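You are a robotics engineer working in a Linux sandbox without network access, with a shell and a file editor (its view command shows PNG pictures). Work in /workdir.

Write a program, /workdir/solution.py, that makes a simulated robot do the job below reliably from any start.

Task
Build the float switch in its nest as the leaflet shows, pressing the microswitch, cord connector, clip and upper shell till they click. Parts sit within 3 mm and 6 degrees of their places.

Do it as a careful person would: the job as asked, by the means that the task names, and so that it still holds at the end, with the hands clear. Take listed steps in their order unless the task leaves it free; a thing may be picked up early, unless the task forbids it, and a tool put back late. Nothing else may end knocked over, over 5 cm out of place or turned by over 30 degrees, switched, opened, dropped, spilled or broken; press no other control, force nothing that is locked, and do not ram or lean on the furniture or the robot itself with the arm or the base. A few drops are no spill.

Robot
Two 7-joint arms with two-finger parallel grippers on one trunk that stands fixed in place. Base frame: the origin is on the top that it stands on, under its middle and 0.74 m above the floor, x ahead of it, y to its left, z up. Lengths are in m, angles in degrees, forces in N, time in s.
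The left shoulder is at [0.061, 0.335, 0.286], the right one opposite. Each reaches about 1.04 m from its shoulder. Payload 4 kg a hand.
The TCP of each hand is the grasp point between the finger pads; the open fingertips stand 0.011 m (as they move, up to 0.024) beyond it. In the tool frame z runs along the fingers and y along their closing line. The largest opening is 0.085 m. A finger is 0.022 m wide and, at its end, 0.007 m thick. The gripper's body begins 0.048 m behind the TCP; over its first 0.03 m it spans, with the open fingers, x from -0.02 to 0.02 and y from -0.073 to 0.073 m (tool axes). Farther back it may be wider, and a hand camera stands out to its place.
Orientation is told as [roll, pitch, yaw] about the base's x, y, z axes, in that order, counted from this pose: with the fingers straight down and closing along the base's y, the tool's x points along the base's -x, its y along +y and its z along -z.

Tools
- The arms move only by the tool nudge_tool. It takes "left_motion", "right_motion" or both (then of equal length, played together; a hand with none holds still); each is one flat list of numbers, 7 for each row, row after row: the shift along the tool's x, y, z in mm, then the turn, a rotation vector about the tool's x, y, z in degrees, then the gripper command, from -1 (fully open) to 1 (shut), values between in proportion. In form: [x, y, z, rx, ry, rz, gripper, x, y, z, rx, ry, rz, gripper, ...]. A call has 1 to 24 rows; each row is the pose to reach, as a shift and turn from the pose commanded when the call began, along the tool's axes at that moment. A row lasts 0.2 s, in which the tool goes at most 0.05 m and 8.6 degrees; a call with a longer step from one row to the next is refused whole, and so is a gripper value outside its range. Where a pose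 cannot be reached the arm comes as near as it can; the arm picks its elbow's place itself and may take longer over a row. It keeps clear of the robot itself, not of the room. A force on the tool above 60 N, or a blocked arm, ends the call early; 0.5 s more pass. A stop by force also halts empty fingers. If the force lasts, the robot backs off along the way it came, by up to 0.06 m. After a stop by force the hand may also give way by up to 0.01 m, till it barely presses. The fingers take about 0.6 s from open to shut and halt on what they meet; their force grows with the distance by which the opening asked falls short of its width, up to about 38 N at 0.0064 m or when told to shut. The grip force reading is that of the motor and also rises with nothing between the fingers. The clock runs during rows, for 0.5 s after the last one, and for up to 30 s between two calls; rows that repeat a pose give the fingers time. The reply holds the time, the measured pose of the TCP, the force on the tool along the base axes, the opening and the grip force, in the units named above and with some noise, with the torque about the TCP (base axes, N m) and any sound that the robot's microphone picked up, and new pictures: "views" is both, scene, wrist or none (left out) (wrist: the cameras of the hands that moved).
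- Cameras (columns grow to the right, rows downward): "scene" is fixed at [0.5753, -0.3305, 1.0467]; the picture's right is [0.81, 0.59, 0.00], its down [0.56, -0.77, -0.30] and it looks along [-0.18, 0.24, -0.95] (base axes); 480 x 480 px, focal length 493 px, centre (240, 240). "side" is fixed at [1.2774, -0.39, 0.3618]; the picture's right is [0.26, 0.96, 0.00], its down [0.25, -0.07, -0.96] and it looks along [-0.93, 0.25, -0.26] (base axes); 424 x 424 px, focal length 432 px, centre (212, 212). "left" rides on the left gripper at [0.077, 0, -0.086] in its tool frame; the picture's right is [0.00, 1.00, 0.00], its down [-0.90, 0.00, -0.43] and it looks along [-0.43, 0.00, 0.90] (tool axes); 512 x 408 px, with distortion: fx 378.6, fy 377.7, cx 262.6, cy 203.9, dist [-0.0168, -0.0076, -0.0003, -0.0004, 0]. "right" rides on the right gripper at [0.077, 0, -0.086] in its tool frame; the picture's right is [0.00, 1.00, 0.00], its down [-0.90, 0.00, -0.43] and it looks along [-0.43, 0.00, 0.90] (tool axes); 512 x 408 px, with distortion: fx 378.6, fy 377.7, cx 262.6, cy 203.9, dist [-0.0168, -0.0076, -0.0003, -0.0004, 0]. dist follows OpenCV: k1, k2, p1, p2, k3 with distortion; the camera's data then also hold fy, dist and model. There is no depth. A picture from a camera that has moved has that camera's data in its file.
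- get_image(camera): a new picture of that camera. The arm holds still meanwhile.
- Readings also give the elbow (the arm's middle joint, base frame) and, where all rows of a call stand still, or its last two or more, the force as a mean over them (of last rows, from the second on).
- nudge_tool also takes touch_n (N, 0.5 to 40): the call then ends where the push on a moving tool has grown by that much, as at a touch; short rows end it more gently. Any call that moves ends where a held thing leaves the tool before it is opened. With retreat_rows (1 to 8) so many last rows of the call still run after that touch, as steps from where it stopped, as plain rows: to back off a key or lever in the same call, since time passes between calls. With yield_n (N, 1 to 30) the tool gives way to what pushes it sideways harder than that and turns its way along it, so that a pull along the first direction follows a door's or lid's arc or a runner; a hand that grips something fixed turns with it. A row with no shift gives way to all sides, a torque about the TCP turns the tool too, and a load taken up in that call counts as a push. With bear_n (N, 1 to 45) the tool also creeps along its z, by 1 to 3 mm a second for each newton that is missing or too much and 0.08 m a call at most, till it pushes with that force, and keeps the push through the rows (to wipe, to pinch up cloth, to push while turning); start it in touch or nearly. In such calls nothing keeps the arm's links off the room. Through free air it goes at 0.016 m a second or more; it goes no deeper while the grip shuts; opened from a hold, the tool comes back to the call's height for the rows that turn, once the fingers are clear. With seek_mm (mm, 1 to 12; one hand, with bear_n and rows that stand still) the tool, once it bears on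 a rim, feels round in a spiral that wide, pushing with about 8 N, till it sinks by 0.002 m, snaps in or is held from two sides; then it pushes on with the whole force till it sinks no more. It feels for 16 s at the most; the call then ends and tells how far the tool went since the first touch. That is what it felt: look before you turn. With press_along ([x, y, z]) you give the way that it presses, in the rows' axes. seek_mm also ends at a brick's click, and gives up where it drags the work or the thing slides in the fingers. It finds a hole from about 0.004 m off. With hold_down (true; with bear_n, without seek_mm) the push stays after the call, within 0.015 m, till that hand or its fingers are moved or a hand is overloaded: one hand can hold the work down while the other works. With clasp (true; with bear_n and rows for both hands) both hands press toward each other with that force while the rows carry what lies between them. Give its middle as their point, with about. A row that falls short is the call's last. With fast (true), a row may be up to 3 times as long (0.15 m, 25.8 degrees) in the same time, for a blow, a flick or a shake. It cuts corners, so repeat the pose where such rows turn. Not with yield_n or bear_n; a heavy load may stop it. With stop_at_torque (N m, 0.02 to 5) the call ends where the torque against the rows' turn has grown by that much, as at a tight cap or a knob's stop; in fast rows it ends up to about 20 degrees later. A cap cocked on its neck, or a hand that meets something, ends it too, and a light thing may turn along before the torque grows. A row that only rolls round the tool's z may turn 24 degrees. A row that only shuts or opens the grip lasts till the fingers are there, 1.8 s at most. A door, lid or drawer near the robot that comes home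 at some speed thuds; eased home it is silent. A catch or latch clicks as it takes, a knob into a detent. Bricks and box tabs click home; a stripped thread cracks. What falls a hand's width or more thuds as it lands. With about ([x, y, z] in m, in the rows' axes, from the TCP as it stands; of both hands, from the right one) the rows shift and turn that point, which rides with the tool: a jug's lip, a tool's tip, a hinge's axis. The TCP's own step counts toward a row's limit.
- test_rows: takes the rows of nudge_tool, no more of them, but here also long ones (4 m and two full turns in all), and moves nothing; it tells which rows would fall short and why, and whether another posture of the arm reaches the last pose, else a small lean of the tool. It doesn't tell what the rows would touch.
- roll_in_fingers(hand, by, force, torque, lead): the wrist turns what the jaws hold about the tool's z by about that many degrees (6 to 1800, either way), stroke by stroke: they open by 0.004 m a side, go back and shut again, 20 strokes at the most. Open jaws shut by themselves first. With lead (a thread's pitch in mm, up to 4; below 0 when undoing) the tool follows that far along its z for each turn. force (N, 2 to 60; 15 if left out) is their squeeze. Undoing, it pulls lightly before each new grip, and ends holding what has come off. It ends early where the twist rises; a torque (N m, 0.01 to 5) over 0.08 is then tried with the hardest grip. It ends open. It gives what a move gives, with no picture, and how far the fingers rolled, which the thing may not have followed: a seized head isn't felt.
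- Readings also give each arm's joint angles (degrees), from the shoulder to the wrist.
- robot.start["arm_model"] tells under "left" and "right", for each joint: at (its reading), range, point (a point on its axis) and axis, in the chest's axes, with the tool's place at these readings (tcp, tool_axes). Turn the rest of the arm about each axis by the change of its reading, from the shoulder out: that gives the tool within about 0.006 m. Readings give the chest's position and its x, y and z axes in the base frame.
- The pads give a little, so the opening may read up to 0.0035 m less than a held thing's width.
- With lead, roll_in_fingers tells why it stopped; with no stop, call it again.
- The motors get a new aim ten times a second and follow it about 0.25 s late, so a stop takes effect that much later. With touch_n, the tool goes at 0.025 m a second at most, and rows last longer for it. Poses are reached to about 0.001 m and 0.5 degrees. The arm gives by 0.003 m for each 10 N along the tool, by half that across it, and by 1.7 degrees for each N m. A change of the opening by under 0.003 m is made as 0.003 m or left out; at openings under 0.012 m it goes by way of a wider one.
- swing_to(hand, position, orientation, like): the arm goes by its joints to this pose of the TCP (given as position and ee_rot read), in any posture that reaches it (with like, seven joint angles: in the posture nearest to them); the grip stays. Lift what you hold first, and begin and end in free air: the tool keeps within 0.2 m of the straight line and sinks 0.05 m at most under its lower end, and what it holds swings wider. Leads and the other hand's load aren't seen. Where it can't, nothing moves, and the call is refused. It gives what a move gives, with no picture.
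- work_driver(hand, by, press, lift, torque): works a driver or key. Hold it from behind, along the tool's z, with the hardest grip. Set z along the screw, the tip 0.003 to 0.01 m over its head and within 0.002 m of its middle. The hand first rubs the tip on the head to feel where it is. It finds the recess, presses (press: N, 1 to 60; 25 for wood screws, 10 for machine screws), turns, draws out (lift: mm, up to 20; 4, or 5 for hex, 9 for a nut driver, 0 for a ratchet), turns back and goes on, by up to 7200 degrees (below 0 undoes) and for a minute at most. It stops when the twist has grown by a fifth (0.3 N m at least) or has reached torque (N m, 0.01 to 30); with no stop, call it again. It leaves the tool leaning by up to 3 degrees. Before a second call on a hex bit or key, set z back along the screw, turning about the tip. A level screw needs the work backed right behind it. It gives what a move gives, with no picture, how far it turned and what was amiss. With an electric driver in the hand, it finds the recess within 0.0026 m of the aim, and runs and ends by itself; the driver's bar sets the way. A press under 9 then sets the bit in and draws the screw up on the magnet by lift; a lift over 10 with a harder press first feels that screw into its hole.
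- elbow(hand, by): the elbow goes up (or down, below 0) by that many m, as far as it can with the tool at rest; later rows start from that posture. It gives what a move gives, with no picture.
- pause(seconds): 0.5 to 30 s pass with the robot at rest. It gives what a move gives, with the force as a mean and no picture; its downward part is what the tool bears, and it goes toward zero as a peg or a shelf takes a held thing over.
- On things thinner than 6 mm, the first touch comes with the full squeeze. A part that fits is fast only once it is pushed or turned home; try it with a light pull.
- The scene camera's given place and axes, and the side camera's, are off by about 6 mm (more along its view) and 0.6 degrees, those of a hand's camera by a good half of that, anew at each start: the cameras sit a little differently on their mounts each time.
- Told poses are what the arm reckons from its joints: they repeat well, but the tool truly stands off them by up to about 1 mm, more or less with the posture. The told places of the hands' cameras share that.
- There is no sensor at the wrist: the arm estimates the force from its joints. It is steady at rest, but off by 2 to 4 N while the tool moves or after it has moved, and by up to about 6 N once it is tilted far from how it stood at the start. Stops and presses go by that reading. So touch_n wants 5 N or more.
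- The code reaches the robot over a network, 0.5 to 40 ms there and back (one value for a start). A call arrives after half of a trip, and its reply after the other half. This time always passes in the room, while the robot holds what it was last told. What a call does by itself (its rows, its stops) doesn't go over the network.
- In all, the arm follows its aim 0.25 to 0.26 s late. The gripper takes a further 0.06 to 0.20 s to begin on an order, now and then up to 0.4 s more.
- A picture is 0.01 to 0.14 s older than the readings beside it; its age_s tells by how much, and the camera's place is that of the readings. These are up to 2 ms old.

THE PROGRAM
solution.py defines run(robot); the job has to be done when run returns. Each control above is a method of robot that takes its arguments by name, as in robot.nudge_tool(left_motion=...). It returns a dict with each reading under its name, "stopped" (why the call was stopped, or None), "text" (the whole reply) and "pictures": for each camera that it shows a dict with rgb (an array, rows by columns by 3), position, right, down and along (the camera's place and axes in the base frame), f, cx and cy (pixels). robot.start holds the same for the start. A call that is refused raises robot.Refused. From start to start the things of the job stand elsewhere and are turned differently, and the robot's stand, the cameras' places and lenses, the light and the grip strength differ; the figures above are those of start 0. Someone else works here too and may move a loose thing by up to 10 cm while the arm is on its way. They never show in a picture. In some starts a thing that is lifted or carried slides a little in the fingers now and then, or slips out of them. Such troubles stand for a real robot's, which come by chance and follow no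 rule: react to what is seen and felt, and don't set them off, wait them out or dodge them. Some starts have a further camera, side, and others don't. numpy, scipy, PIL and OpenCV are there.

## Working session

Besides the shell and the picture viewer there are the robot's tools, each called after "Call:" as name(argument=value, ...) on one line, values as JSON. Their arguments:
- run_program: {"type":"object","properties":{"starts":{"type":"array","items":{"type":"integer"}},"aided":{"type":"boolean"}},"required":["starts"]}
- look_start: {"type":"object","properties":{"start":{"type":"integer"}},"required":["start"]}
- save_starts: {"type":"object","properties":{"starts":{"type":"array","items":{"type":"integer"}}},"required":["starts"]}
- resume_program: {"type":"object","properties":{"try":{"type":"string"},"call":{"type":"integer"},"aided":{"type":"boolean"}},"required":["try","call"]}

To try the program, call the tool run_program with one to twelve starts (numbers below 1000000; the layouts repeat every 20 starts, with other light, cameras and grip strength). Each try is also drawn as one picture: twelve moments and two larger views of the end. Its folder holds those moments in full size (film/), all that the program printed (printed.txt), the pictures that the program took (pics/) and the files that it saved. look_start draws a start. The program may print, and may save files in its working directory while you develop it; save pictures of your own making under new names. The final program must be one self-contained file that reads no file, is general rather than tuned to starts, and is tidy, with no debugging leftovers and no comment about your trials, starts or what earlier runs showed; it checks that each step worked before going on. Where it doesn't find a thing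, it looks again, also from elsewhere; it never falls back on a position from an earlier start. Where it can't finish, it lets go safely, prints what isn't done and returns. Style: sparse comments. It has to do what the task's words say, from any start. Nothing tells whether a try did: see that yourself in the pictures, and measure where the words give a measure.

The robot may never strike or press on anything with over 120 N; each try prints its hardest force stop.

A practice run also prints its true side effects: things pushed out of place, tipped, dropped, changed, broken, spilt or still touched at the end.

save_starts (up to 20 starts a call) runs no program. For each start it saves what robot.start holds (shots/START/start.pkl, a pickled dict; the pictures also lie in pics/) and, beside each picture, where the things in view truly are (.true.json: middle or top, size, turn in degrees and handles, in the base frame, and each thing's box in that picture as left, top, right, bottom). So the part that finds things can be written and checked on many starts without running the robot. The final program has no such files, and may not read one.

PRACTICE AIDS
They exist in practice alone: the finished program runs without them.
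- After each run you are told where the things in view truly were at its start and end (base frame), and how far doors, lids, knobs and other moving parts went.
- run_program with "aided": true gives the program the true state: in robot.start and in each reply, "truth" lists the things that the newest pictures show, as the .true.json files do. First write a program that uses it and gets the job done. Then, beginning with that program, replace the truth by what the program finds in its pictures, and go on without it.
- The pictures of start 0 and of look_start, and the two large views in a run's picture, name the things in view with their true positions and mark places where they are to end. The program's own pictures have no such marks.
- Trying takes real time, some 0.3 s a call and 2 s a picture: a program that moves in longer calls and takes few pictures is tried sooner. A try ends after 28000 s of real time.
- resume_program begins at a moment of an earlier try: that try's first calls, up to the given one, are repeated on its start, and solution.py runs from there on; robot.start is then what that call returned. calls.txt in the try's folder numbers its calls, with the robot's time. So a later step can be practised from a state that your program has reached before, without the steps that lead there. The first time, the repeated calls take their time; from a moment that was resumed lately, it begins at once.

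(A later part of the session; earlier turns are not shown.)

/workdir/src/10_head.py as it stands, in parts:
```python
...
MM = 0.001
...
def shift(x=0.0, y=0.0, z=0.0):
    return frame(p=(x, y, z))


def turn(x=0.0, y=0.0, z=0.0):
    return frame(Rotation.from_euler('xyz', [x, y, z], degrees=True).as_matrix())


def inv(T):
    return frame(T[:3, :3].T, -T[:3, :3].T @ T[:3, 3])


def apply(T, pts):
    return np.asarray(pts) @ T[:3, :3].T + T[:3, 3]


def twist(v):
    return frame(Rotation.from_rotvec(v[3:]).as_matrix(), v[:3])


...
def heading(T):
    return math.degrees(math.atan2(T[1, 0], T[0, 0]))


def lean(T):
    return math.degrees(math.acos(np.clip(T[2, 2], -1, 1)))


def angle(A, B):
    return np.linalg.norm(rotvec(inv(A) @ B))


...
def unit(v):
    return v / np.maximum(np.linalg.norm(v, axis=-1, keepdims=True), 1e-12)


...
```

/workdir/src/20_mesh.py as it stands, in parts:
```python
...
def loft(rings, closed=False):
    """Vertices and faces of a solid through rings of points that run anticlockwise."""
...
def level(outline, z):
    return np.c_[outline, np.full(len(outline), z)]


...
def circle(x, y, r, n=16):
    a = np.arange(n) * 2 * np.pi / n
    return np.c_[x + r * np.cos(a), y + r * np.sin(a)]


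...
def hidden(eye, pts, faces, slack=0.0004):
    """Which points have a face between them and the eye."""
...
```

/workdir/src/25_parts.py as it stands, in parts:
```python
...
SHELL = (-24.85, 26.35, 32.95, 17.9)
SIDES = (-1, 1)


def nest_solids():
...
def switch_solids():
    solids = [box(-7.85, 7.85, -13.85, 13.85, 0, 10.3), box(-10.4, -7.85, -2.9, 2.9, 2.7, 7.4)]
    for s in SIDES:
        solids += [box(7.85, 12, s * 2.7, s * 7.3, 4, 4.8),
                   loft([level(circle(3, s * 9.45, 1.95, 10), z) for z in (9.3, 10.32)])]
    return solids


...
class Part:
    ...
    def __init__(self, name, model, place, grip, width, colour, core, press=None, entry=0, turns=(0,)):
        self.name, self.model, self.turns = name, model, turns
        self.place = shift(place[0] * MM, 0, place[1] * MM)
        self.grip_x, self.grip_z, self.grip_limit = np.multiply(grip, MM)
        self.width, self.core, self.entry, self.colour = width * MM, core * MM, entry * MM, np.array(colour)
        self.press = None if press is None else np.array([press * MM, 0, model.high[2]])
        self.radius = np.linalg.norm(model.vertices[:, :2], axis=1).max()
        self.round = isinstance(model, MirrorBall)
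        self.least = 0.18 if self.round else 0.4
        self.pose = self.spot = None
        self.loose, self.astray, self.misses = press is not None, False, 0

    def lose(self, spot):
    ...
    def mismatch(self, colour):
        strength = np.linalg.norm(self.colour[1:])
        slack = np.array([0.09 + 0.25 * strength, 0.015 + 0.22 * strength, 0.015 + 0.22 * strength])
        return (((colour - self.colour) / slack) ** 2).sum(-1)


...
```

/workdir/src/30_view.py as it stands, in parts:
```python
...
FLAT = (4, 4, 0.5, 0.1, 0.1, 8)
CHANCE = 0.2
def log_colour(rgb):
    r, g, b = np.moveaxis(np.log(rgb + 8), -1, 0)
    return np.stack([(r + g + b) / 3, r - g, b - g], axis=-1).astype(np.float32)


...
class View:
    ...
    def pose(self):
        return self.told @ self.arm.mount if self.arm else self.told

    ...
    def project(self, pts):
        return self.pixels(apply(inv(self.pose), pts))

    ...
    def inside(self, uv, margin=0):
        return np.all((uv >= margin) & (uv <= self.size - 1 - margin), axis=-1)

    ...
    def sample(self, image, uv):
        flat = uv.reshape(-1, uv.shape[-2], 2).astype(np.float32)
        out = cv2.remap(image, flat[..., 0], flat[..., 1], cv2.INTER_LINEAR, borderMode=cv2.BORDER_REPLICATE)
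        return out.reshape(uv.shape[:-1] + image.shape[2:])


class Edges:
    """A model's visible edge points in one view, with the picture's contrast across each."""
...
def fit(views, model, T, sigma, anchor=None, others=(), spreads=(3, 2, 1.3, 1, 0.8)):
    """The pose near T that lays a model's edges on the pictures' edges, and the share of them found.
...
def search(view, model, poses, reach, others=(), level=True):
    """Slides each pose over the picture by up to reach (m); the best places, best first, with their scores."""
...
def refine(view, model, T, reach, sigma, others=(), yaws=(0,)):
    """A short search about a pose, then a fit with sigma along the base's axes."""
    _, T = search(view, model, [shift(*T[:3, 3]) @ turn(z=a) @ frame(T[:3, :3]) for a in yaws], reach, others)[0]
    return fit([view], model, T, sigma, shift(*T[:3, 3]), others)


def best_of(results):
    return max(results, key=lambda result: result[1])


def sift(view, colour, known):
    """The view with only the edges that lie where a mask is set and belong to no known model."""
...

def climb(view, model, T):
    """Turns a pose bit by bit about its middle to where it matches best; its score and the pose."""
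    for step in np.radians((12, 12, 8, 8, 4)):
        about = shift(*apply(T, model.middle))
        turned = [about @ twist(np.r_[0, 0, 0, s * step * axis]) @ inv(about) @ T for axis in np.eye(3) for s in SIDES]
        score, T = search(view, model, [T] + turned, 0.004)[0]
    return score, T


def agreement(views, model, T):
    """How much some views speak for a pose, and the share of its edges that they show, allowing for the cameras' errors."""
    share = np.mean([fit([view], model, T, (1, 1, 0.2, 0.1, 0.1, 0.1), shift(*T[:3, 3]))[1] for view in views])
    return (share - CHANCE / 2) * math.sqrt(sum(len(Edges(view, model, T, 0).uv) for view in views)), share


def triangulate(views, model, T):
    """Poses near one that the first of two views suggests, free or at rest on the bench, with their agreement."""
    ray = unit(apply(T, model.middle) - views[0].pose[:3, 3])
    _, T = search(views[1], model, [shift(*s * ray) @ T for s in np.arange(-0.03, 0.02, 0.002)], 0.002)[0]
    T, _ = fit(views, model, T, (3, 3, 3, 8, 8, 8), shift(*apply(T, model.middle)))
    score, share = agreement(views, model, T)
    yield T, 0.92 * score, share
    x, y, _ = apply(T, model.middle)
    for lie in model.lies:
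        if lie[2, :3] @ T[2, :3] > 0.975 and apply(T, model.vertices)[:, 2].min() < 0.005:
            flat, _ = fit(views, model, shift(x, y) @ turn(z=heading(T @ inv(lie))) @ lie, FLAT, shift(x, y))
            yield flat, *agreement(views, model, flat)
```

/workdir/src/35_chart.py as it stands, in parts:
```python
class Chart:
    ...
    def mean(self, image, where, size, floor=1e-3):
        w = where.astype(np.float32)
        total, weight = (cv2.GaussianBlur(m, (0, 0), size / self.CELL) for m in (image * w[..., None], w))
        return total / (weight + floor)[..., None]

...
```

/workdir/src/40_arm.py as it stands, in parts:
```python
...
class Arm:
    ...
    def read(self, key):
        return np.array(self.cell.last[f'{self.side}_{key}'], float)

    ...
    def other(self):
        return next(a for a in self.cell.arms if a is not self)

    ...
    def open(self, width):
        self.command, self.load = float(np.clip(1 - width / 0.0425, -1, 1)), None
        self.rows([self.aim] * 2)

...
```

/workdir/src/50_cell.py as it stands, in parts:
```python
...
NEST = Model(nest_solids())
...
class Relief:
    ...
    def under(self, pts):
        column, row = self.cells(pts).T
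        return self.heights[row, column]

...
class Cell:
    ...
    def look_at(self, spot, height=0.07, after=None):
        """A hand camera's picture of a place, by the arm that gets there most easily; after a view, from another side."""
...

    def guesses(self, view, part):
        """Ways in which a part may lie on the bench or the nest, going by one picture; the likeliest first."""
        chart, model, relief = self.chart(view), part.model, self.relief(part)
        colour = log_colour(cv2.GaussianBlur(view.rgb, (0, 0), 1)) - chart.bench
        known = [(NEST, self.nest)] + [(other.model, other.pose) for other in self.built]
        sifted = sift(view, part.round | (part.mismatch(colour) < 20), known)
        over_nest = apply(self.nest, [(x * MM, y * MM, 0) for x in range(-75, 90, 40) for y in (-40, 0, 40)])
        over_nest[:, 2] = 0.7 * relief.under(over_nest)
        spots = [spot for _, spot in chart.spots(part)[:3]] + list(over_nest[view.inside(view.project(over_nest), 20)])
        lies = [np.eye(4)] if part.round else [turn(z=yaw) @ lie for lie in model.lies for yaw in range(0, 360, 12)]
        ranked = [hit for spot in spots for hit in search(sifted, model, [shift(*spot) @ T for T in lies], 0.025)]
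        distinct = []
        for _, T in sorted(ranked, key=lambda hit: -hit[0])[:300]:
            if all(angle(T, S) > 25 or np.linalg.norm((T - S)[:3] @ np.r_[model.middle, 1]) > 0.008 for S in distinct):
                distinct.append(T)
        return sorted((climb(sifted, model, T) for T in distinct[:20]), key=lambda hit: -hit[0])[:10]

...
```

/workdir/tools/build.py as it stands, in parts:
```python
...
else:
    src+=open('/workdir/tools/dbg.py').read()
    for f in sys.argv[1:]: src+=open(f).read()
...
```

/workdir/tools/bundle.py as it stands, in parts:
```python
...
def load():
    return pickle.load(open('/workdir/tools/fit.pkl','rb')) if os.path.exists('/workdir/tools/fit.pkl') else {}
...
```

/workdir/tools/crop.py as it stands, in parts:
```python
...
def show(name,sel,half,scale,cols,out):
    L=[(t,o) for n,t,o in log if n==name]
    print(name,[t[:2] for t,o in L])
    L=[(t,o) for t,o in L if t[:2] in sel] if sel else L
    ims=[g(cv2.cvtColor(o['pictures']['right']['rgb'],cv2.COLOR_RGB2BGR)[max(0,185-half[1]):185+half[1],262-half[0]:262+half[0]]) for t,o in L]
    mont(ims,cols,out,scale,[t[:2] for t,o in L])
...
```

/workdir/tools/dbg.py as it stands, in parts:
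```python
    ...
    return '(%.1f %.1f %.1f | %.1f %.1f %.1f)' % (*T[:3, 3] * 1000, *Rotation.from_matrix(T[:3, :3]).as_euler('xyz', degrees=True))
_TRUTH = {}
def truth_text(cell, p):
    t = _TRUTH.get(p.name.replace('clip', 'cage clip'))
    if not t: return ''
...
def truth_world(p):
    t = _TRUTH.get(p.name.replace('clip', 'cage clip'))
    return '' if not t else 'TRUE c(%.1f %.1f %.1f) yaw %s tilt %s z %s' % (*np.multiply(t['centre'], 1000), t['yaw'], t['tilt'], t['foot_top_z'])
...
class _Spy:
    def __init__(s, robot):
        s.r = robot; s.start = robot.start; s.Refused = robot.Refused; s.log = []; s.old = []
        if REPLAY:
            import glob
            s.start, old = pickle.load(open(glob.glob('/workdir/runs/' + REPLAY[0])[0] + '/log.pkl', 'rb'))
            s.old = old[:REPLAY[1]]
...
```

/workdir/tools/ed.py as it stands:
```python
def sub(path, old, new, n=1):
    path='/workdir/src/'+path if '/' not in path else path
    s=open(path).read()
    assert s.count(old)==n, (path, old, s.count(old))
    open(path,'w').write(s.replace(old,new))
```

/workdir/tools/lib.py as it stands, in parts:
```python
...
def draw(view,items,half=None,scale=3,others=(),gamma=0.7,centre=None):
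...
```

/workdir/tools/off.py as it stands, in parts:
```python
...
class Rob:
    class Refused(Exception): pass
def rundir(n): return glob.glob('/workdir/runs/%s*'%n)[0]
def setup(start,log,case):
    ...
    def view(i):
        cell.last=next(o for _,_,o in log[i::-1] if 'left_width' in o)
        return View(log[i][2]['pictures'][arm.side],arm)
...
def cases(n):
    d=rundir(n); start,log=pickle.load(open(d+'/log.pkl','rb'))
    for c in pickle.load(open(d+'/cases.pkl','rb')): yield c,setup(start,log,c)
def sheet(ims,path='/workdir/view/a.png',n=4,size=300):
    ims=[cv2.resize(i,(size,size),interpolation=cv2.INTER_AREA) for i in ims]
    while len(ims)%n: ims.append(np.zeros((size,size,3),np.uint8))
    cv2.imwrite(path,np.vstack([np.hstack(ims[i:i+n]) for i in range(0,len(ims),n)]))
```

View /workdir/view/a.png

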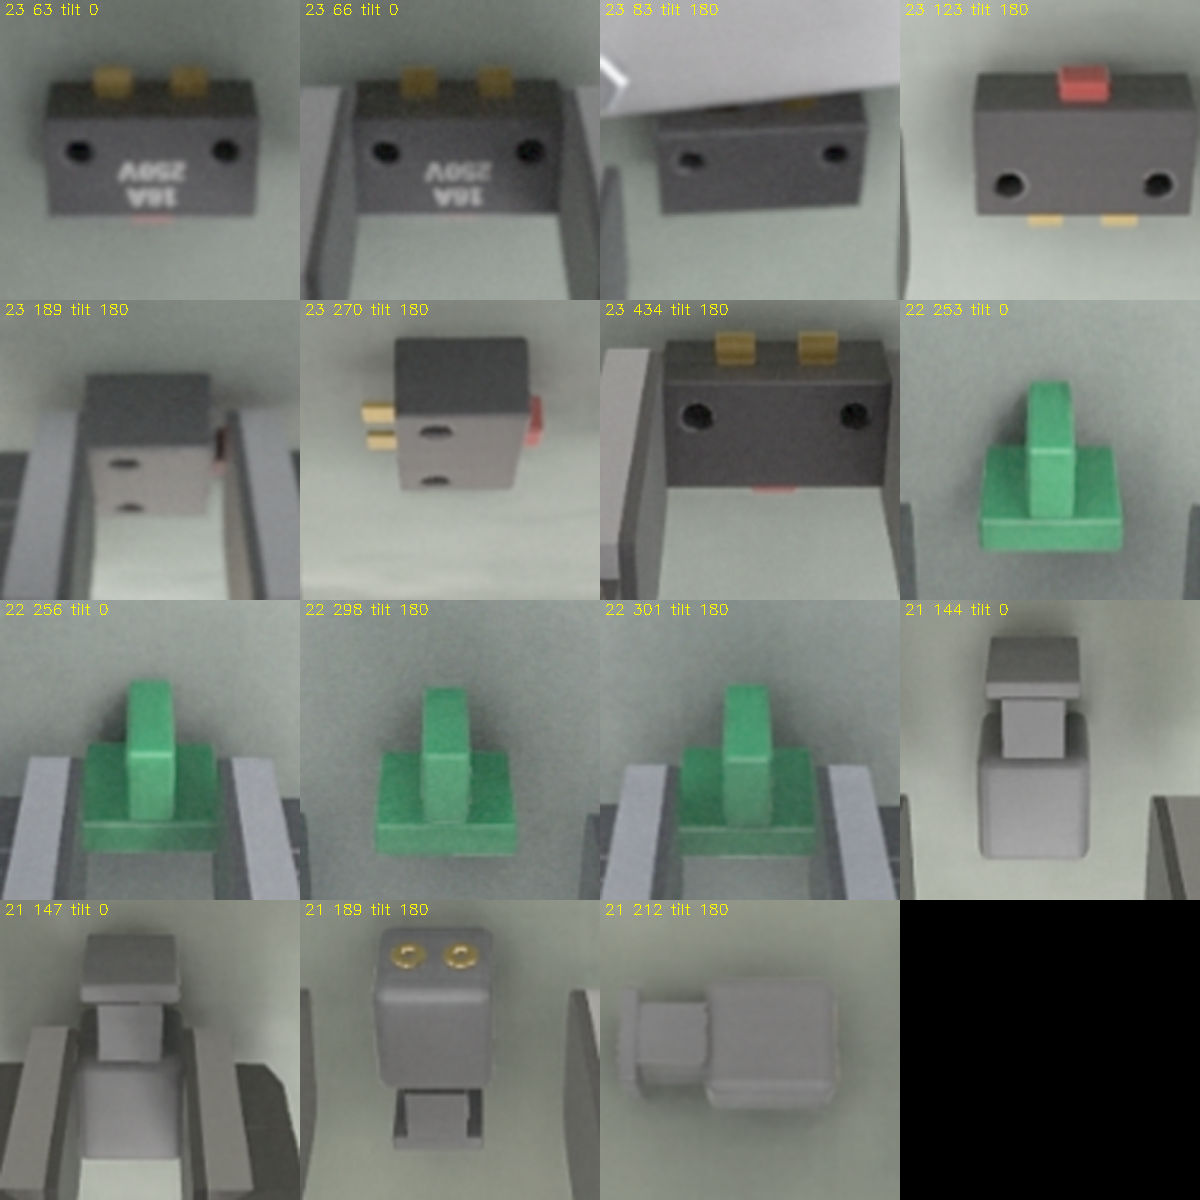

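```bash
cd /workdir && python3 - <<'EOF'
exec(open('/workdir/tools/ed.py').read())
s=open('src/30_view.py').read()
s=s[:s.index('def climb')]+'''def climb(view, model, T):
    """Turns a pose bit by bit about its middle to where it matches best."""
    for step in np.radians((12, 12, 8, 8, 4)):
        about = shift(*apply(T, model.middle))
        turned = [about @ twist(np.r_[0, 0, 0, s * step * axis]) @ inv(about) @ T for axis in np.eye(3) for s in SIDES]
        _, T = search(view, model, [T] + turned, 0.004)[0]
    return T


def agreement(views, model, T, others):
    """How much some views speak for a pose, and the share of its edges that they show, allowing for the cameras' errors."""
    counts = [len(Edges(view, model, T, 0, others).uv) for view in views]
    shares = [fit([view], model, T, (1, 1, 0.2, 0.1, 0.1, 0.1), shift(*T[:3, 3]), others)[1] for view in views]
    return np.subtract(shares, CHANCE / 2) @ np.sqrt(counts), np.mean(shares)


def surface_colour(view, model, T, others):
    """The mean colour of a picture where a model would show."""
    faces, eye = model.faces(T), view.pose[:3, 3]
    pts = np.einsum('kc,fcx->kfx', 0.2 + 0.4 * np.eye(3), faces).reshape(-1, 3)
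    areas = np.tile(np.cross(faces[:, 1] - faces[:, 0], faces[:, 2] - faces[:, 0]), (3, 1))
    uv = view.project(pts)
    weights = np.maximum((areas * (eye - pts)).sum(1), 0) * view.inside(uv) * ~hidden(eye, pts, np.vstack([view.fingers, *others]))
    return weights @ log_colour(view.sample(view.rgb, uv)) / (weights.sum() + 1e-15)


def print_shows(view, T):
    """Above zero if the top of a microswitch in some pose shows its white print, below if it is plain."""
    if unit(view.pose[:3, 3] - T[:3, 3]) @ T[:3, 2] < 0.25:
        return 0
    light = [view.sample(view.rgb, view.project(apply(T, np.array(list(itertools.product(range(-6, -1), ys, [10.3]))) * MM))).mean()
             for ys in (range(-4, 5), (-10, -9, -8, 8, 9, 10))]
    return math.log((light[0] + 8) / (light[1] + 8)) - 0.12


'''
open('src/30_view.py','w').write(s)
s=open('src/50_cell.py').read()
s=s[:s.index('    def guesses')]+'''    def guesses(self, view, chart, part, relief):
        """Ways in which a part may lie on the bench or the nest, going by one picture; the likeliest first."""
        model = part.model
        over_nest = apply(self.nest, [(x * MM, y * MM, 0) for x in range(-75, 90, 40) for y in (-40, 0, 40)])
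        over_nest[:, 2] = 0.7 * relief.under(over_nest)
        spots = [spot for _, spot in chart.spots(part)[:3]] + list(over_nest[view.inside(view.project(over_nest), 20)])
        lies = [np.eye(4)] if part.round else [turn(z=yaw) @ lie for lie in model.lies for yaw in range(0, 360, 12)]
        ranked = [hit for spot in spots for hit in search(view, model, [shift(*spot) @ T for T in lies], 0.025)]
        distinct = []
        note('guesses', part.name, [round(s, 2) for s, _ in sorted(ranked, key=lambda hit: -hit[0])[:8]])  # dbg
        for score, T in sorted(ranked, key=lambda hit: -hit[0])[:300]:
            twins = [T, T @ part.flip] if part.flip is not None else [T]
            if score > 1.5 and all(min(angle(twin, S) for twin in twins) > 25
                                   or np.linalg.norm((T - S)[:3] @ np.r_[model.middle, 1]) > 0.008 for S in distinct):
                distinct.append(T)
        return distinct[:16]

    def readings(self, views, sifted, part, T, relief):
        """What two views make of a guess: the part at rest on the bench, or propped up; each with its prior weight."""
        model, eye, covers = part.model, views[0].pose[:3, 3], self.covers()
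        ray = apply(T, model.middle) - eye
        flat = shift(*-ray * apply(T, model.vertices)[:, 2].min() / ray[2]) @ T
        if not relief.under(apply(flat, [model.middle]))[0]:
            flat, _ = refine(views[0], model, flat, 0.003, FLAT, covers, yaws=(0, -4, 4))
            yield fit(views, model, flat, FLAT, shift(*flat[:3, 3]), covers)[0], 1.0
        T = T if part.round else climb(sifted, model, T)
        ray = unit(apply(T, model.middle) - eye)
        _, T = search(views[1], model, [shift(*s * ray) @ T for s in np.arange(-0.03, 0.02, 0.002)], 0.002, covers)[0]
        T, _ = fit(views, model, T, (3, 3, 3) + (0.01 if part.round else 8,) * 3, shift(*apply(T, model.middle)), covers)
        corners = apply(T, model.vertices)
        if corners[:, 2].min() > -0.004:
            yield T, 0.9 if relief.under(corners).any() else 0.7

    def recognise_astray(self, view, part):
        """The pose of a part that may lie anyhow, from a picture and a second one from another side; or None."""
        chart, model, relief = self.chart(view), part.model, self.relief(part)
        colour = log_colour(cv2.GaussianBlur(view.rgb, (0, 0), 1)) - chart.bench
        known = [(NEST, self.nest)] + [(other.model, other.pose) for other in self.built]
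        sifted = sift(view, part.round | (part.mismatch(colour) < 20), known)
        guesses = self.guesses(sifted, chart, part, relief)
        if not guesses:
            return None
        views, found = [view, self.look_at(apply(guesses[0], model.middle), 0.1, after=view)], []
        for guess in guesses:
            for T, weight in self.readings(views, sifted, part, guess, relief):
                score, share = agreement(views, model, T, self.covers())
                misfit = part.mismatch(surface_colour(view, model, T, self.covers()) - chart.bench)
                found.append((T, weight * score, share, misfit, weight))
        for S, a, b, c, w in sorted(found, key=lambda r: -r[1])[:1 + 3 * VERBOSE]:  # dbg
            note('astray', part.name, 'score', a, 'share', b, 'colour', c, w, (apply(S, model.middle) / MM).round(1), 'yaw', heading(S), 'lean', lean(S), truth_world(part))  # dbg
        found = [result for result in found if result[2] * result[4] > 0.9 * part.least and result[3] < 12]
        if not found:
            return None
        T = best_of(found)[0]
        if part.flip is None:
            return shift(*T[:3, 3]) if part.round else T
        note('print', [print_shows(v, S) for S in (T, T @ part.flip) for v in views])  # dbg
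        return max((T, T @ part.flip), key=lambda S: 0.02 * S[2, 2] + part.printed * sum(print_shows(v, S) for v in views))
'''
open('src/50_cell.py','w').write(s)
sub('25_parts.py','''        self.least = 0.18 if self.round else 0.4
''','''        self.least = 0.18 if self.round else 0.4
        self.flip = shift(z=model.low[2] + model.high[2]) @ turn(x=180) if name in REVERSIBLE else None
        self.printed = name == 'microswitch'
''')
sub('25_parts.py','''SIDES = (-1, 1)
''','''SIDES = (-1, 1)
REVERSIBLE = ('microswitch', 'cord connector', 'striker')
''')
sub('25_parts.py','''                   loft([level(circle(3, s * 9.45, 1.95, 10), z) for z in (9.3, 10.32)])]''','''                   loft([level(circle(3, s * 9.45, 1.95, 10), z) for z in (-0.02, 10.32)])]''')
s=open('tools/dbg.py').read().replace("_TRUTH = {}\n","_TRUTH = {}\nVERBOSE = False\n",1); open('tools/dbg.py','w').write(s)
EOF
cat > tools/cases.py <<'EOF'
exec(open('/workdir/tools/off.py').read())
import multiprocessing as mp, io, contextlib
VERBOSE='v' in sys.argv
def one(job):
    run,k=job; d=rundir(run); start,log=pickle.load(open(d+'/log.pkl','rb')); c=pickle.load(open(d+'/cases.pkl','rb'))[k]
    b,cell,part,v1,v2=setup(start,log,c); buf=io.StringIO(); t0=time.time()
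    global note
    lines=[]
    def note(*a):
        if VERBOSE or a[0]=='astray' or (a[0]=='print' and part.printed): lines.append('        '+' '.join(str(round(float(x),2) if isinstance(x,(float,np.floating)) else np.round(x,2) if isinstance(x,list) else x) for x in a))
    T=cell.recognise_astray(v1,part); t=c['truth']
    if T is None: res='None'
    else:
        e=(apply(T,part.model.middle)-t['centre'])*1000
        res='%s err %s lean %.0f/%d yaw %.0f/%.0f'%('OK ' if np.linalg.norm(e)<6.5 else 'BAD',e.round(1),lean(T),t['tilt'],heading(T),t['yaw'])
    vis=bool(v1.inside(v1.project(np.array([t['centre']]))[0],10))
    ims=[draw(v,[(part.model,T if T is not None else shift(*t['centre']))],half=45,scale=3) if vis or T is not None else np.zeros((9,9,3),np.uint8) for v in (v1,v2)] if 'pic' in sys.argv else []
    for im in ims: cv2.putText(im,'%s:%d'%(run,k),(3,14),0,0.5,(0,255,255),1)
    return '%s:%d %s %s z%.0f %s %.0fs%s'%(run,k,part.name,'visible' if vis else 'absent',t['centre'][2]*1000,res,time.time()-t0,'' if c['second']>c['first'] else ' (no 2nd)')+('\n'+'\n'.join(lines) if 'q' not in sys.argv and lines else ''),ims
jobs=[]
for a in sys.argv[1:]:
    if not a[0].isdigit(): continue
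    if ':' in a: jobs+=[(a.split(':')[0],int(k)) for k in a.split(':')[1].split(',')]
    else:
        for d in sorted(glob.glob('/workdir/runs/%s*'%a)): jobs+=[(d.split('/')[-1],k) for k in range(len(pickle.load(open(d+'/cases.pkl','rb'))))]
cv2.setNumThreads(1)
with mp.Pool(os.cpu_count()) as p: R=p.map(one,jobs,1)
for r,_ in R: print(r)
if 'pic' in sys.argv: sheet([i for _,ims in R for i in ims],n=6,size=220)
EOF
nproc; export OMP_NUM_THREADS=1 OPENBLAS_NUM_THREADS=1; time python3 tools/cases.py 024 025 2>&1 | sed 's/astray [a-z ]*score/score/' | cut -c1-130 | paste -sd' ' | sed 's/ \(02[0-9]_start\)/\n\1/g; s/   */ /g' | cut -c1-230
```

```text
2
024_start20:0 ball cage visible z8 OK err [-0.3 0.8 -0.4] lean 0/0 yaw 33/33 6s score 20.5 share 0.69 colour 0.57 1.0 [304.7 -4.2 7.6] yaw 32.83 lean 0.03 
025_start21:0 lower shell visible z9 OK err [-1.1 -0.5 -0.9] lean 0/0 yaw 139/139 9s score 32.58 share 0.82 colour 0.82 1.0 [412.9 80.5 8.1] yaw 139.24 lean 0.01 
025_start21:1 microswitch visible z5 OK err [-1.2 1.5 0.2] lean 0/0 yaw 132/132 4s score 14.05 share 0.77 colour 8.02 1.0 [ 154.8 -167.5 5.2] yaw 131.75 lean 179.86 print [0. 0. 0.26 0.39]
025_start21:2 microswitch visible z5 OK err [-1.1 2.3 0.1] lean 0/0 yaw 131/131 4s score 13.83 share 0.75 colour 7.79 1.0 [ 153.9 -166.7 5.1] yaw 131.38 lean 179.87 print [0. 0. 0.4 0.38]
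025_start21:3 cord connector visible z18 BAD err [ 6. -3.7 -4.4] lean 85/90 yaw 90/157 8s score 4.34 share 0.36 colour 6.85 0.9 [477.9 -64.8 19.5] yaw 148.32 lean 27.74 
025_start21:4 cord connector visible z8 OK err [-0.8 0.7 -0.2] lean 0/180 yaw -94/-94 9s score 8.93 share 0.56 colour 1.86 1.0 [461.2 9.7 7.8] yaw -93.75 lean 0.0 
025_start21:5 cord connector visible z8 OK err [-0.3 -0.3 -0.2] lean 0/180 yaw 0/0 9s score 11.27 share 0.69 colour 0.28 1.0 [473.7 8.7 7.8] yaw 0.45 lean 180.0 
025_start21:6 cord connector visible z8 OK err [-0.7 1.1 0. ] lean 90/90 yaw 89/90 8s score 8.57 share 0.52 colour 0.94 1.0 [466.3 10.1 8. ] yaw 89.27 lean 90.0 
025_start21:7 cord connector visible z24 BAD err [-11.9 -3.6 -11. ] lean 71/110 yaw 170/-169 9s score 5.04 share 0.38 colour 2.13 0.9 [437.6 -94.3 28.5] yaw 45.57 lean 82.79 
025_start21:8 cord connector visible z24 None 10s score 5.78 share 0.4 colour 13.16 0.9 [441.1 -96.5 38.1] yaw -8.73 lean 77.69 
025_start21:9 cord connector absent z24 None 8s score 2.96 share 0.25 colour 7.29 1.0 [ 597.8 -147.6 14.7] yaw -133.06 lean 90.0 
025_start21:10 cord connector absent z24 None 8s score 3.29 share 0.3 colour 5.01 0.9 [ 516.1 -104.3 46.4] yaw -37.77 lean 72.95 
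025_start21:11 cord connector absent z24 None 8s score 2.85 share 0.24 colour 8.79 1.0 [ 599.1 -145.1 14.7] yaw -53.88 lean 90.0 
025_start21:12 cord connector absent z24 None 7s score 4.01 share 0.32 colour 6.42 1.0 [ 589.3 -152. 14.8] yaw 107.17 lean 89.99 
025_start21:13 cord connector absent z24 None 5s score 4.88 share 0.38 colour 5.28 0.9 [ 295.2 -189.9 11.7] yaw 87.73 lean 100.7 
025_start21:14 cord connector absent z24 None 4s score 5.28 share 0.4 colour 10.39 0.9 [ 292.9 -167. 10.7] yaw -2.72 lean 92.38 
025_start21:15 cord connector visible z24 None 9s score 2.75 share 0.26 colour 2.25 0.9 [501.1 -96. 41.4] yaw -32.94 lean 95.91 
025_start21:16 cord connector visible z24 None 8s score 2.89 share 0.29 colour 5.34 0.9 [616.8 -88.1 21.6] yaw 106.33 lean 80.99 
025_start21:17 cord connector absent z24 BAD err [160.2 10.7 -13.6] lean 45/110 yaw 175/-169 7s score 4.5 share 0.4 colour 3.06 1.0 [605.2 -80.3 10.4] yaw 175.2 lean 135.0 
025_start21:18 cord connector visible z24 None 8s score 3.91 share 0.29 colour 8.34 1.0 [ 589.3 -145.1 8. ] yaw -68.55 lean 90.0 
025_start21:19 cord connector visible z24 BAD err [-152.3 -75.5 -17.9] lean 88/110 yaw 179/-169 6s score 4.93 share 0.4 colour 5.42 0.9 [ 292.7 -166.5 6.1] yaw 178.75 lean 88.26 
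025_start21:20 cord connector absent z24 BAD err [-151.6 -75.5 -12.9] lean 79/110 yaw -4/-169 5s score 5.92 share 0.42 colour 8.42 0.9 [ 293.4 -166.5 11.1] yaw -3.91 lean 101.1 
025_start21:21 cord connector absent z24 BAD err [-152. -105.5 -18.8] lean 89/110 yaw -2/-169 5s score 6.46 share 0.44 colour 5.58 0.9 [ 293. -196.5 5.2] yaw -2.26 lean 90.67 
025_start21:22 cord connector visible z24 BAD err [-180. -77.7 -9.6] lean 90/110 yaw -69/-169 7s score 4.9 share 0.38 colour 4.33 1.0 [ 265. -168.7 14.4] yaw -69.02 lean 90.01 
025_start21:23 cord connector absent z24 BAD err [-174.6 -79.9 -16. ] lean 88/110 yaw -26/-169 5s score 6.55 share 0.46 colour 6.67 0.9 [ 270.4 -170.9 8. ] yaw -25.74 lean 91.65 
025_start21:24 cord connector absent z24 BAD err [-163.3 -72.3 -13.6] lean 86/110 yaw 54/-169 5s score 6.41 share 0.45 colour 5.24 0.9 [ 281.7 -163.3 10.4] yaw 53.69 lean 86.25 
025_start21:25 cord connector absent z24 BAD err [-159.6 -80.5 5.5] lean 81/110 yaw 66/-169 5s score 5.85 share 0.4 colour 5.08 0.9 [ 285.4 -171.5 29.5] yaw 65.92 lean 80.51 
025_start21:26 cord connector absent z24 BAD err [-164.2 -77.4 -11.7] lean 68/110 yaw 148/-169 7s score 5.45 share 0.4 colour 6.39 0.9 [ 280.8 -168.4 12.3] yaw 147.58 lean 67.98 
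025_start22:0 lower shell visible z9 OK err [-0.3 0.2 -0. ] lean 0/0 yaw -115/-114 11s score 31.95 share 0.78 colour 0.37 1.0 [ 350.7 -100.8 9. ] yaw -114.58 lean 0.11 
025_start22:1 microswitch visible z5 OK err [ 1.4 -0.6 0.3] lean 0/0 yaw -17/-17 5s score 14.3 share 0.76 colour 0.12 1.0 [315.4 -86.6 5.3] yaw -17.2 lean 179.87 print [ 0. 0. 0.18 -0.06]
025_start22:2 cord connector visible z8 OK err [0.5 0.6 0.2] lean 90/90 yaw 62/62 8s score 8.62 share 0.6 colour 3.74 1.0 [438.5 27.6 8.2] yaw 62.14 lean 90.0 
025_start22:3 cord connector visible z8 OK err [ 0.9 -1.1 -0.3] lean 0/0 yaw -90/-90 6s score 5.54 share 0.38 colour 0.29 1.0 [431.9 61.9 7.7] yaw -89.58 lean 180.0 
025_start22:4 cord connector visible z8 OK err [ 0.3 -0.2 0.1] lean 0/0 yaw -90/-90 5s score 10.38 share 0.63 colour 0.5 1.0 [431.3 62.8 8.1] yaw -90.44 lean 180.0 
025_start22:5 striker visible z7 OK err [-0.3 0.3 -0.6] lean 90/90 yaw -118/-118 3s score 9.95 share 0.69 colour 4.1 1.0 [201.7 -93.7 6.4] yaw -117.81 lean 90.0 
025_start22:6 striker visible z10 OK err [ 1.6 0.9 -0.7] lean 0/180 yaw -85/-85 3s score 10.4 share 0.72 colour 0.37 1.0 [ 259.6 -113.1 9.3] yaw -85.34 lean 179.99 
025_start22:7 steel ball visible z10 OK err [ 0.1 0.2 -0.5] lean 0/12 yaw 0/-83 1s score 7.27 share 0.64 colour 9.88 1.0 [563.1 50.2 9.5] yaw 6.26 lean 0.0 
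025_start22:8 steel ball visible z10 OK err [ 0.3 0.5 -0.4] lean 0/24 yaw 0/-159 0s score 7.87 share 0.68 colour 10.97 1.0 [536.3 86.5 9.6] yaw 2.84 lean 0.0 
025_start22:9 steel ball visible z10 OK err [-0. 0.7 -0.4] lean 0/41 yaw 0/84 0s score 5.67 share 0.51 colour 11.2 1.0 [537. 85.7 9.6] yaw 7.54 lean 0.0 
025_start22:10 steel ball visible z10 OK err [ 0.2 0.1 -0.5] lean 0/25 yaw 0/8 0s score 6.19 share 0.56 colour 10.46 1.0 [515.2 86.1 9.5] yaw -8.47 lean 0.0 
025_start22:11 steel ball visible z10 OK err [ 0.8 0.7 -0.4] lean 0/27 yaw 0/-121 0s score 6.09 share 0.55 colour 10.05 1.0 [511.8 86.7 9.6] yaw -6.74 lean 0.0 
025_start22:12 steel ball visible z10 OK err [ 0.8 0.9 -0.4] lean 0/9 yaw 0/118 0s score 5.8 share 0.53 colour 9.47 1.0 [511.8 86.9 9.6] yaw -8.5 lean 0.0 
025_start22:13 steel ball visible z10 OK err [ 0.3 -0. -0.4] lean 0/25 yaw 0/7 0s score 5.88 share 0.53 colour 9.48 1.0 [510.3 86. 9.6] yaw 1.47 lean 0.0 
025_start22:14 steel ball visible z10 OK err [ 0.7 0.1 -0.5] lean 0/41 yaw 0/-96 0s score 5.85 share 0.53 colour 9.74 1.0 [511.7 86.1 9.5] yaw -0.6 lean 0.0 
025_start22:15 steel ball visible z10 OK err [ 0.4 0.7 -0.5] lean 0/27 yaw 0/137 0s score 5.79 share 0.53 colour 9.65 1.0 [511.4 85.7 9.5] yaw -8.6 lean 0.0 
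025_start22:16 steel ball visible z10 OK err [ 0.7 0.6 -0.4] lean 0/20 yaw 0/42 0s score 5.92 share 0.54 colour 9.4 1.0 [509.7 86.6 9.6] yaw -9.35 lean 0.0 
025_start22:17 steel ball visible z10 OK err [ 0.7 0.4 -0.5] lean 0/36 yaw 0/-62 0s score 6.21 share 0.56 colour 9.58 1.0 [511.7 86.4 9.5] yaw -2.52 lean 0.0 
025_start22:18 clip visible z8 OK err [0.5 0.7 0.1] lean 0/0 yaw -28/-28 6s score 20.79 share 0.75 colour 0.2 1.0 [722.5 64.7 8.1] yaw -27.78 lean 0.01 
025_start22:19 upper shell visible z14 OK err [ 1.4 0.8 -0.6] lean 0/0 yaw 23/23 8s score 18.3 share 0.85 colour 0.55 1.0 [696.4 -56.2 13.4] yaw 22.66 lean 0.01 
025_start23:0 lower shell visible z9 OK err [-1.2 -0.4 -0.7] lean 0/0 yaw -127/-127 9s score 24.61 share 0.64 colour 0.47 1.0 [ 375.8 -167.4 8.3] yaw -126.79 lean 0.02 
025_start23:1 microswitch visible z5 None 6s score 9.3 share 0.57 colour 13.72 1.0 [412.8 -29.7 4.8] yaw -5.49 lean 179.87 
025_start23:2 microswitch visible z5 None 6s score 9.57 share 0.63 colour 14.96 1.0 [413. -29.6 4.6] yaw -5.54 lean 179.87 
025_start23:3 microswitch visible z5 None 6s score 13.57 share 0.78 colour 14.91 1.0 [374.6 9.7 4.6] yaw -0.59 lean 179.86 
025_start23:4 microswitch visible z5 None 7s score 10.37 share 0.62 colour 14.11 1.0 [496.5 56.8 4.6] yaw -0.7 lean 179.87 
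025_start23:5 microswitch visible z5 OK err [0.1 1.3 0.1] lean 180/180 yaw 89/89 8s score 10.99 share 0.62 colour 1.81 1.0 [470.1 55.3 5.1] yaw 89.17 lean 0.13 print [-0.12 -0.12 0. 0. ]
025_start23:6 microswitch visible z5 None 6s score 9.56 share 0.58 colour 13.96 1.0 [471.4 57. 4.8] yaw 0.8 lean 0.13 
025_start23:7 microswitch visible z5 OK err [ 1.3 2.8 -0.3] lean 180/180 yaw 90/90 6s score 14.17 share 0.76 colour 8.37 1.0 [469.3 57.8 4.7] yaw 89.52 lean 0.13 print [-0.12 -0.13 0. 0. ]
025_start23:8 microswitch visible z6 None 6s score 12.37 share 0.72 colour 12.6 1.0 [471.3 57.7 4.7] yaw 0.06 lean 0.13 
025_start23:9 microswitch visible z5 OK err [ 1.8 -0.1 -0.5] lean 180/180 yaw -0/0 8s score 10.76 share 0.65 colour 11.79 1.0 [468.8 56.9 4.5] yaw -0.23 lean 179.87 print [ 0. 0. -0.12 -0.12]
025_start24:0 lower shell visible z9 OK err [-0.5 0.5 -1.9] lean 0/0 yaw -132/-131 9s score 27.97 share 0.71 colour 0.62 1.0 [ 326.5 -112.5 7.1] yaw -131.58 lean 0.06 
025_start24:1 microswitch visible z5 None 7s score 14.24 share 0.79 colour 17.56 1.0 [ 519.2 -159.2 4.3] yaw -164.49 lean 0.12 
025_start24:2 cord connector visible z8 OK err [ 2.1 -0. -0.1] lean 90/90 yaw 137/138 5s score 9.2 share 0.57 colour 2.97 1.0 [ 596.1 -169. 7.9] yaw 136.93 lean 90.0 
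real	2m55.363s
user	5m41.974s
sys	0m1.594s
```

```bash
cd /workdir && export OMP_NUM_THREADS=1 OPENBLAS_NUM_THREADS=1; python3 tools/cases.py 025_start21:3,7,8,15 025_start22:3 025_start23:1 v pic | cut -c1-200
```

```text
025_start21:3 cord connector visible z18 BAD err [ 6.  -3.7 -4.4] lean 85/90 yaw 90/157 8s
        guesses cord connector [3.97 3.6  3.56 3.56 3.55 3.55 3.55 3.54]
        astray cord connector score 4.34 share 0.36 colour 6.85 0.9 [477.9 -64.8  19.5] yaw 148.32 lean 27.74 
        astray cord connector score 4.22 share 0.41 colour 9.86 0.9 [484.  -68.7  13.6] yaw 90.46 lean 95.04 
        astray cord connector score 4.17 share 0.36 colour 5.98 0.9 [478.8 -65.   19.8] yaw 152.64 lean 92.08 
        astray cord connector score 3.77 share 0.33 colour 8.22 0.9 [477.3 -66.8  18.5] yaw 152.45 lean 166.55 
        print [0.   0.   0.   0.13]
025_start21:7 cord connector visible z24 BAD err [-11.9  -3.6 -11. ] lean 71/110 yaw 170/-169 8s
        guesses cord connector [3.71 3.68 3.62 3.6  3.56 3.55 3.55 3.54]
        astray cord connector score 5.04 share 0.38 colour 2.13 0.9 [437.6 -94.3  28.5] yaw 45.57 lean 82.79 
        astray cord connector score 4.89 share 0.45 colour 0.6 0.9 [433.1 -94.6  13. ] yaw 169.57 lean 71.11 
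        astray cord connector score 3.66 share 0.36 colour 1.13 0.9 [440.  -96.9  17.4] yaw 178.53 lean 89.34 
        astray cord connector score 3.31 share 0.31 colour 4.91 0.9 [ 478.5 -102.2   29.5] yaw 156.04 lean 88.64 
        print [0.   0.12 0.   0.  ]
025_start21:8 cord connector visible z24 None 10s
        guesses cord connector [3.27 3.24 3.17 3.12 3.08 2.97 2.96 2.92]
        astray cord connector score 5.78 share 0.4 colour 13.16 0.9 [441.1 -96.5  38.1] yaw -8.73 lean 77.69 
        astray cord connector score 4.05 share 0.35 colour 3.19 0.9 [445.1 -92.1  25.4] yaw -169.39 lean 161.54 
        astray cord connector score 3.97 share 0.33 colour 65.42 0.9 [475.2 -93.9  30.5] yaw 146.17 lean 154.03 
        astray cord connector score 3.48 share 0.29 colour 19.22 0.9 [448.2 -99.9  43.4] yaw -137.75 lean 30.84 
025_start21:15 cord connector visible z24 None 9s
        guesses cord connector [3.84 3.77 3.47 3.46 3.42 3.39 3.39 3.35]
        astray cord connector score 2.75 share 0.26 colour 2.25 0.9 [501.1 -96.   41.4] yaw -32.94 lean 95.91 
        astray cord connector score 2.35 share 0.18 colour 80.27 0.9 [499.7 -98.   41.5] yaw 39.29 lean 89.93 
        astray cord connector score 2.27 share 0.23 colour 7.58 0.9 [500.2 -99.9  41. ] yaw -53.03 lean 92.03 
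        astray cord connector score 2.2 share 0.24 colour 20.38 0.9 [505.8 -99.1  41.1] yaw 99.62 lean 88.95 
025_start22:3 cord connector visible z8 OK  err [ 0.9 -1.1 -0.3] lean 0/0 yaw -90/-90 6s
        guesses cord connector [4.07 4.03 3.75 3.54 3.31 3.25 3.16 3.14]
        astray cord connector score 5.54 share 0.38 colour 0.29 1.0 [431.9  61.9   7.7] yaw -89.58 lean 180.0 
        astray cord connector score 4.92 share 0.35 colour 0.6 1.0 [432.8  62.8   7.7] yaw -92.77 lean 90.0 
        astray cord connector score 4.13 share 0.4 colour 3.69 0.9 [386.9 158.3   7.2] yaw -172.58 lean 12.95 
        astray cord connector score 3.33 share 0.33 colour 3.49 0.9 [392.5 147.1  17.6] yaw -96.47 lean 93.53 
        print [ 0.    0.   -0.11  0.08]
025_start23:1 microswitch visible z5 None 6s
        guesses microswitch [4.07 4.01 3.88 3.7  3.64 3.57 3.49 3.47]
        astray microswitch score 9.3 share 0.57 colour 13.72 1.0 [412.8 -29.7   4.8] yaw -5.49 lean 179.87 
        astray microswitch score 8.5 share 0.53 colour 13.79 1.0 [412.9 -29.6   4.9] yaw -5.33 lean 0.13 
        astray microswitch score 7.21 share 0.53 colour 13.41 0.9 [412.2 -29.9   4.7] yaw -5.3 lean 168.17 
        astray microswitch score 5.49 share 0.48 colour 18.61 0.9 [344.1 -18.4  34.4] yaw -6.03 lean 93.8 
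```

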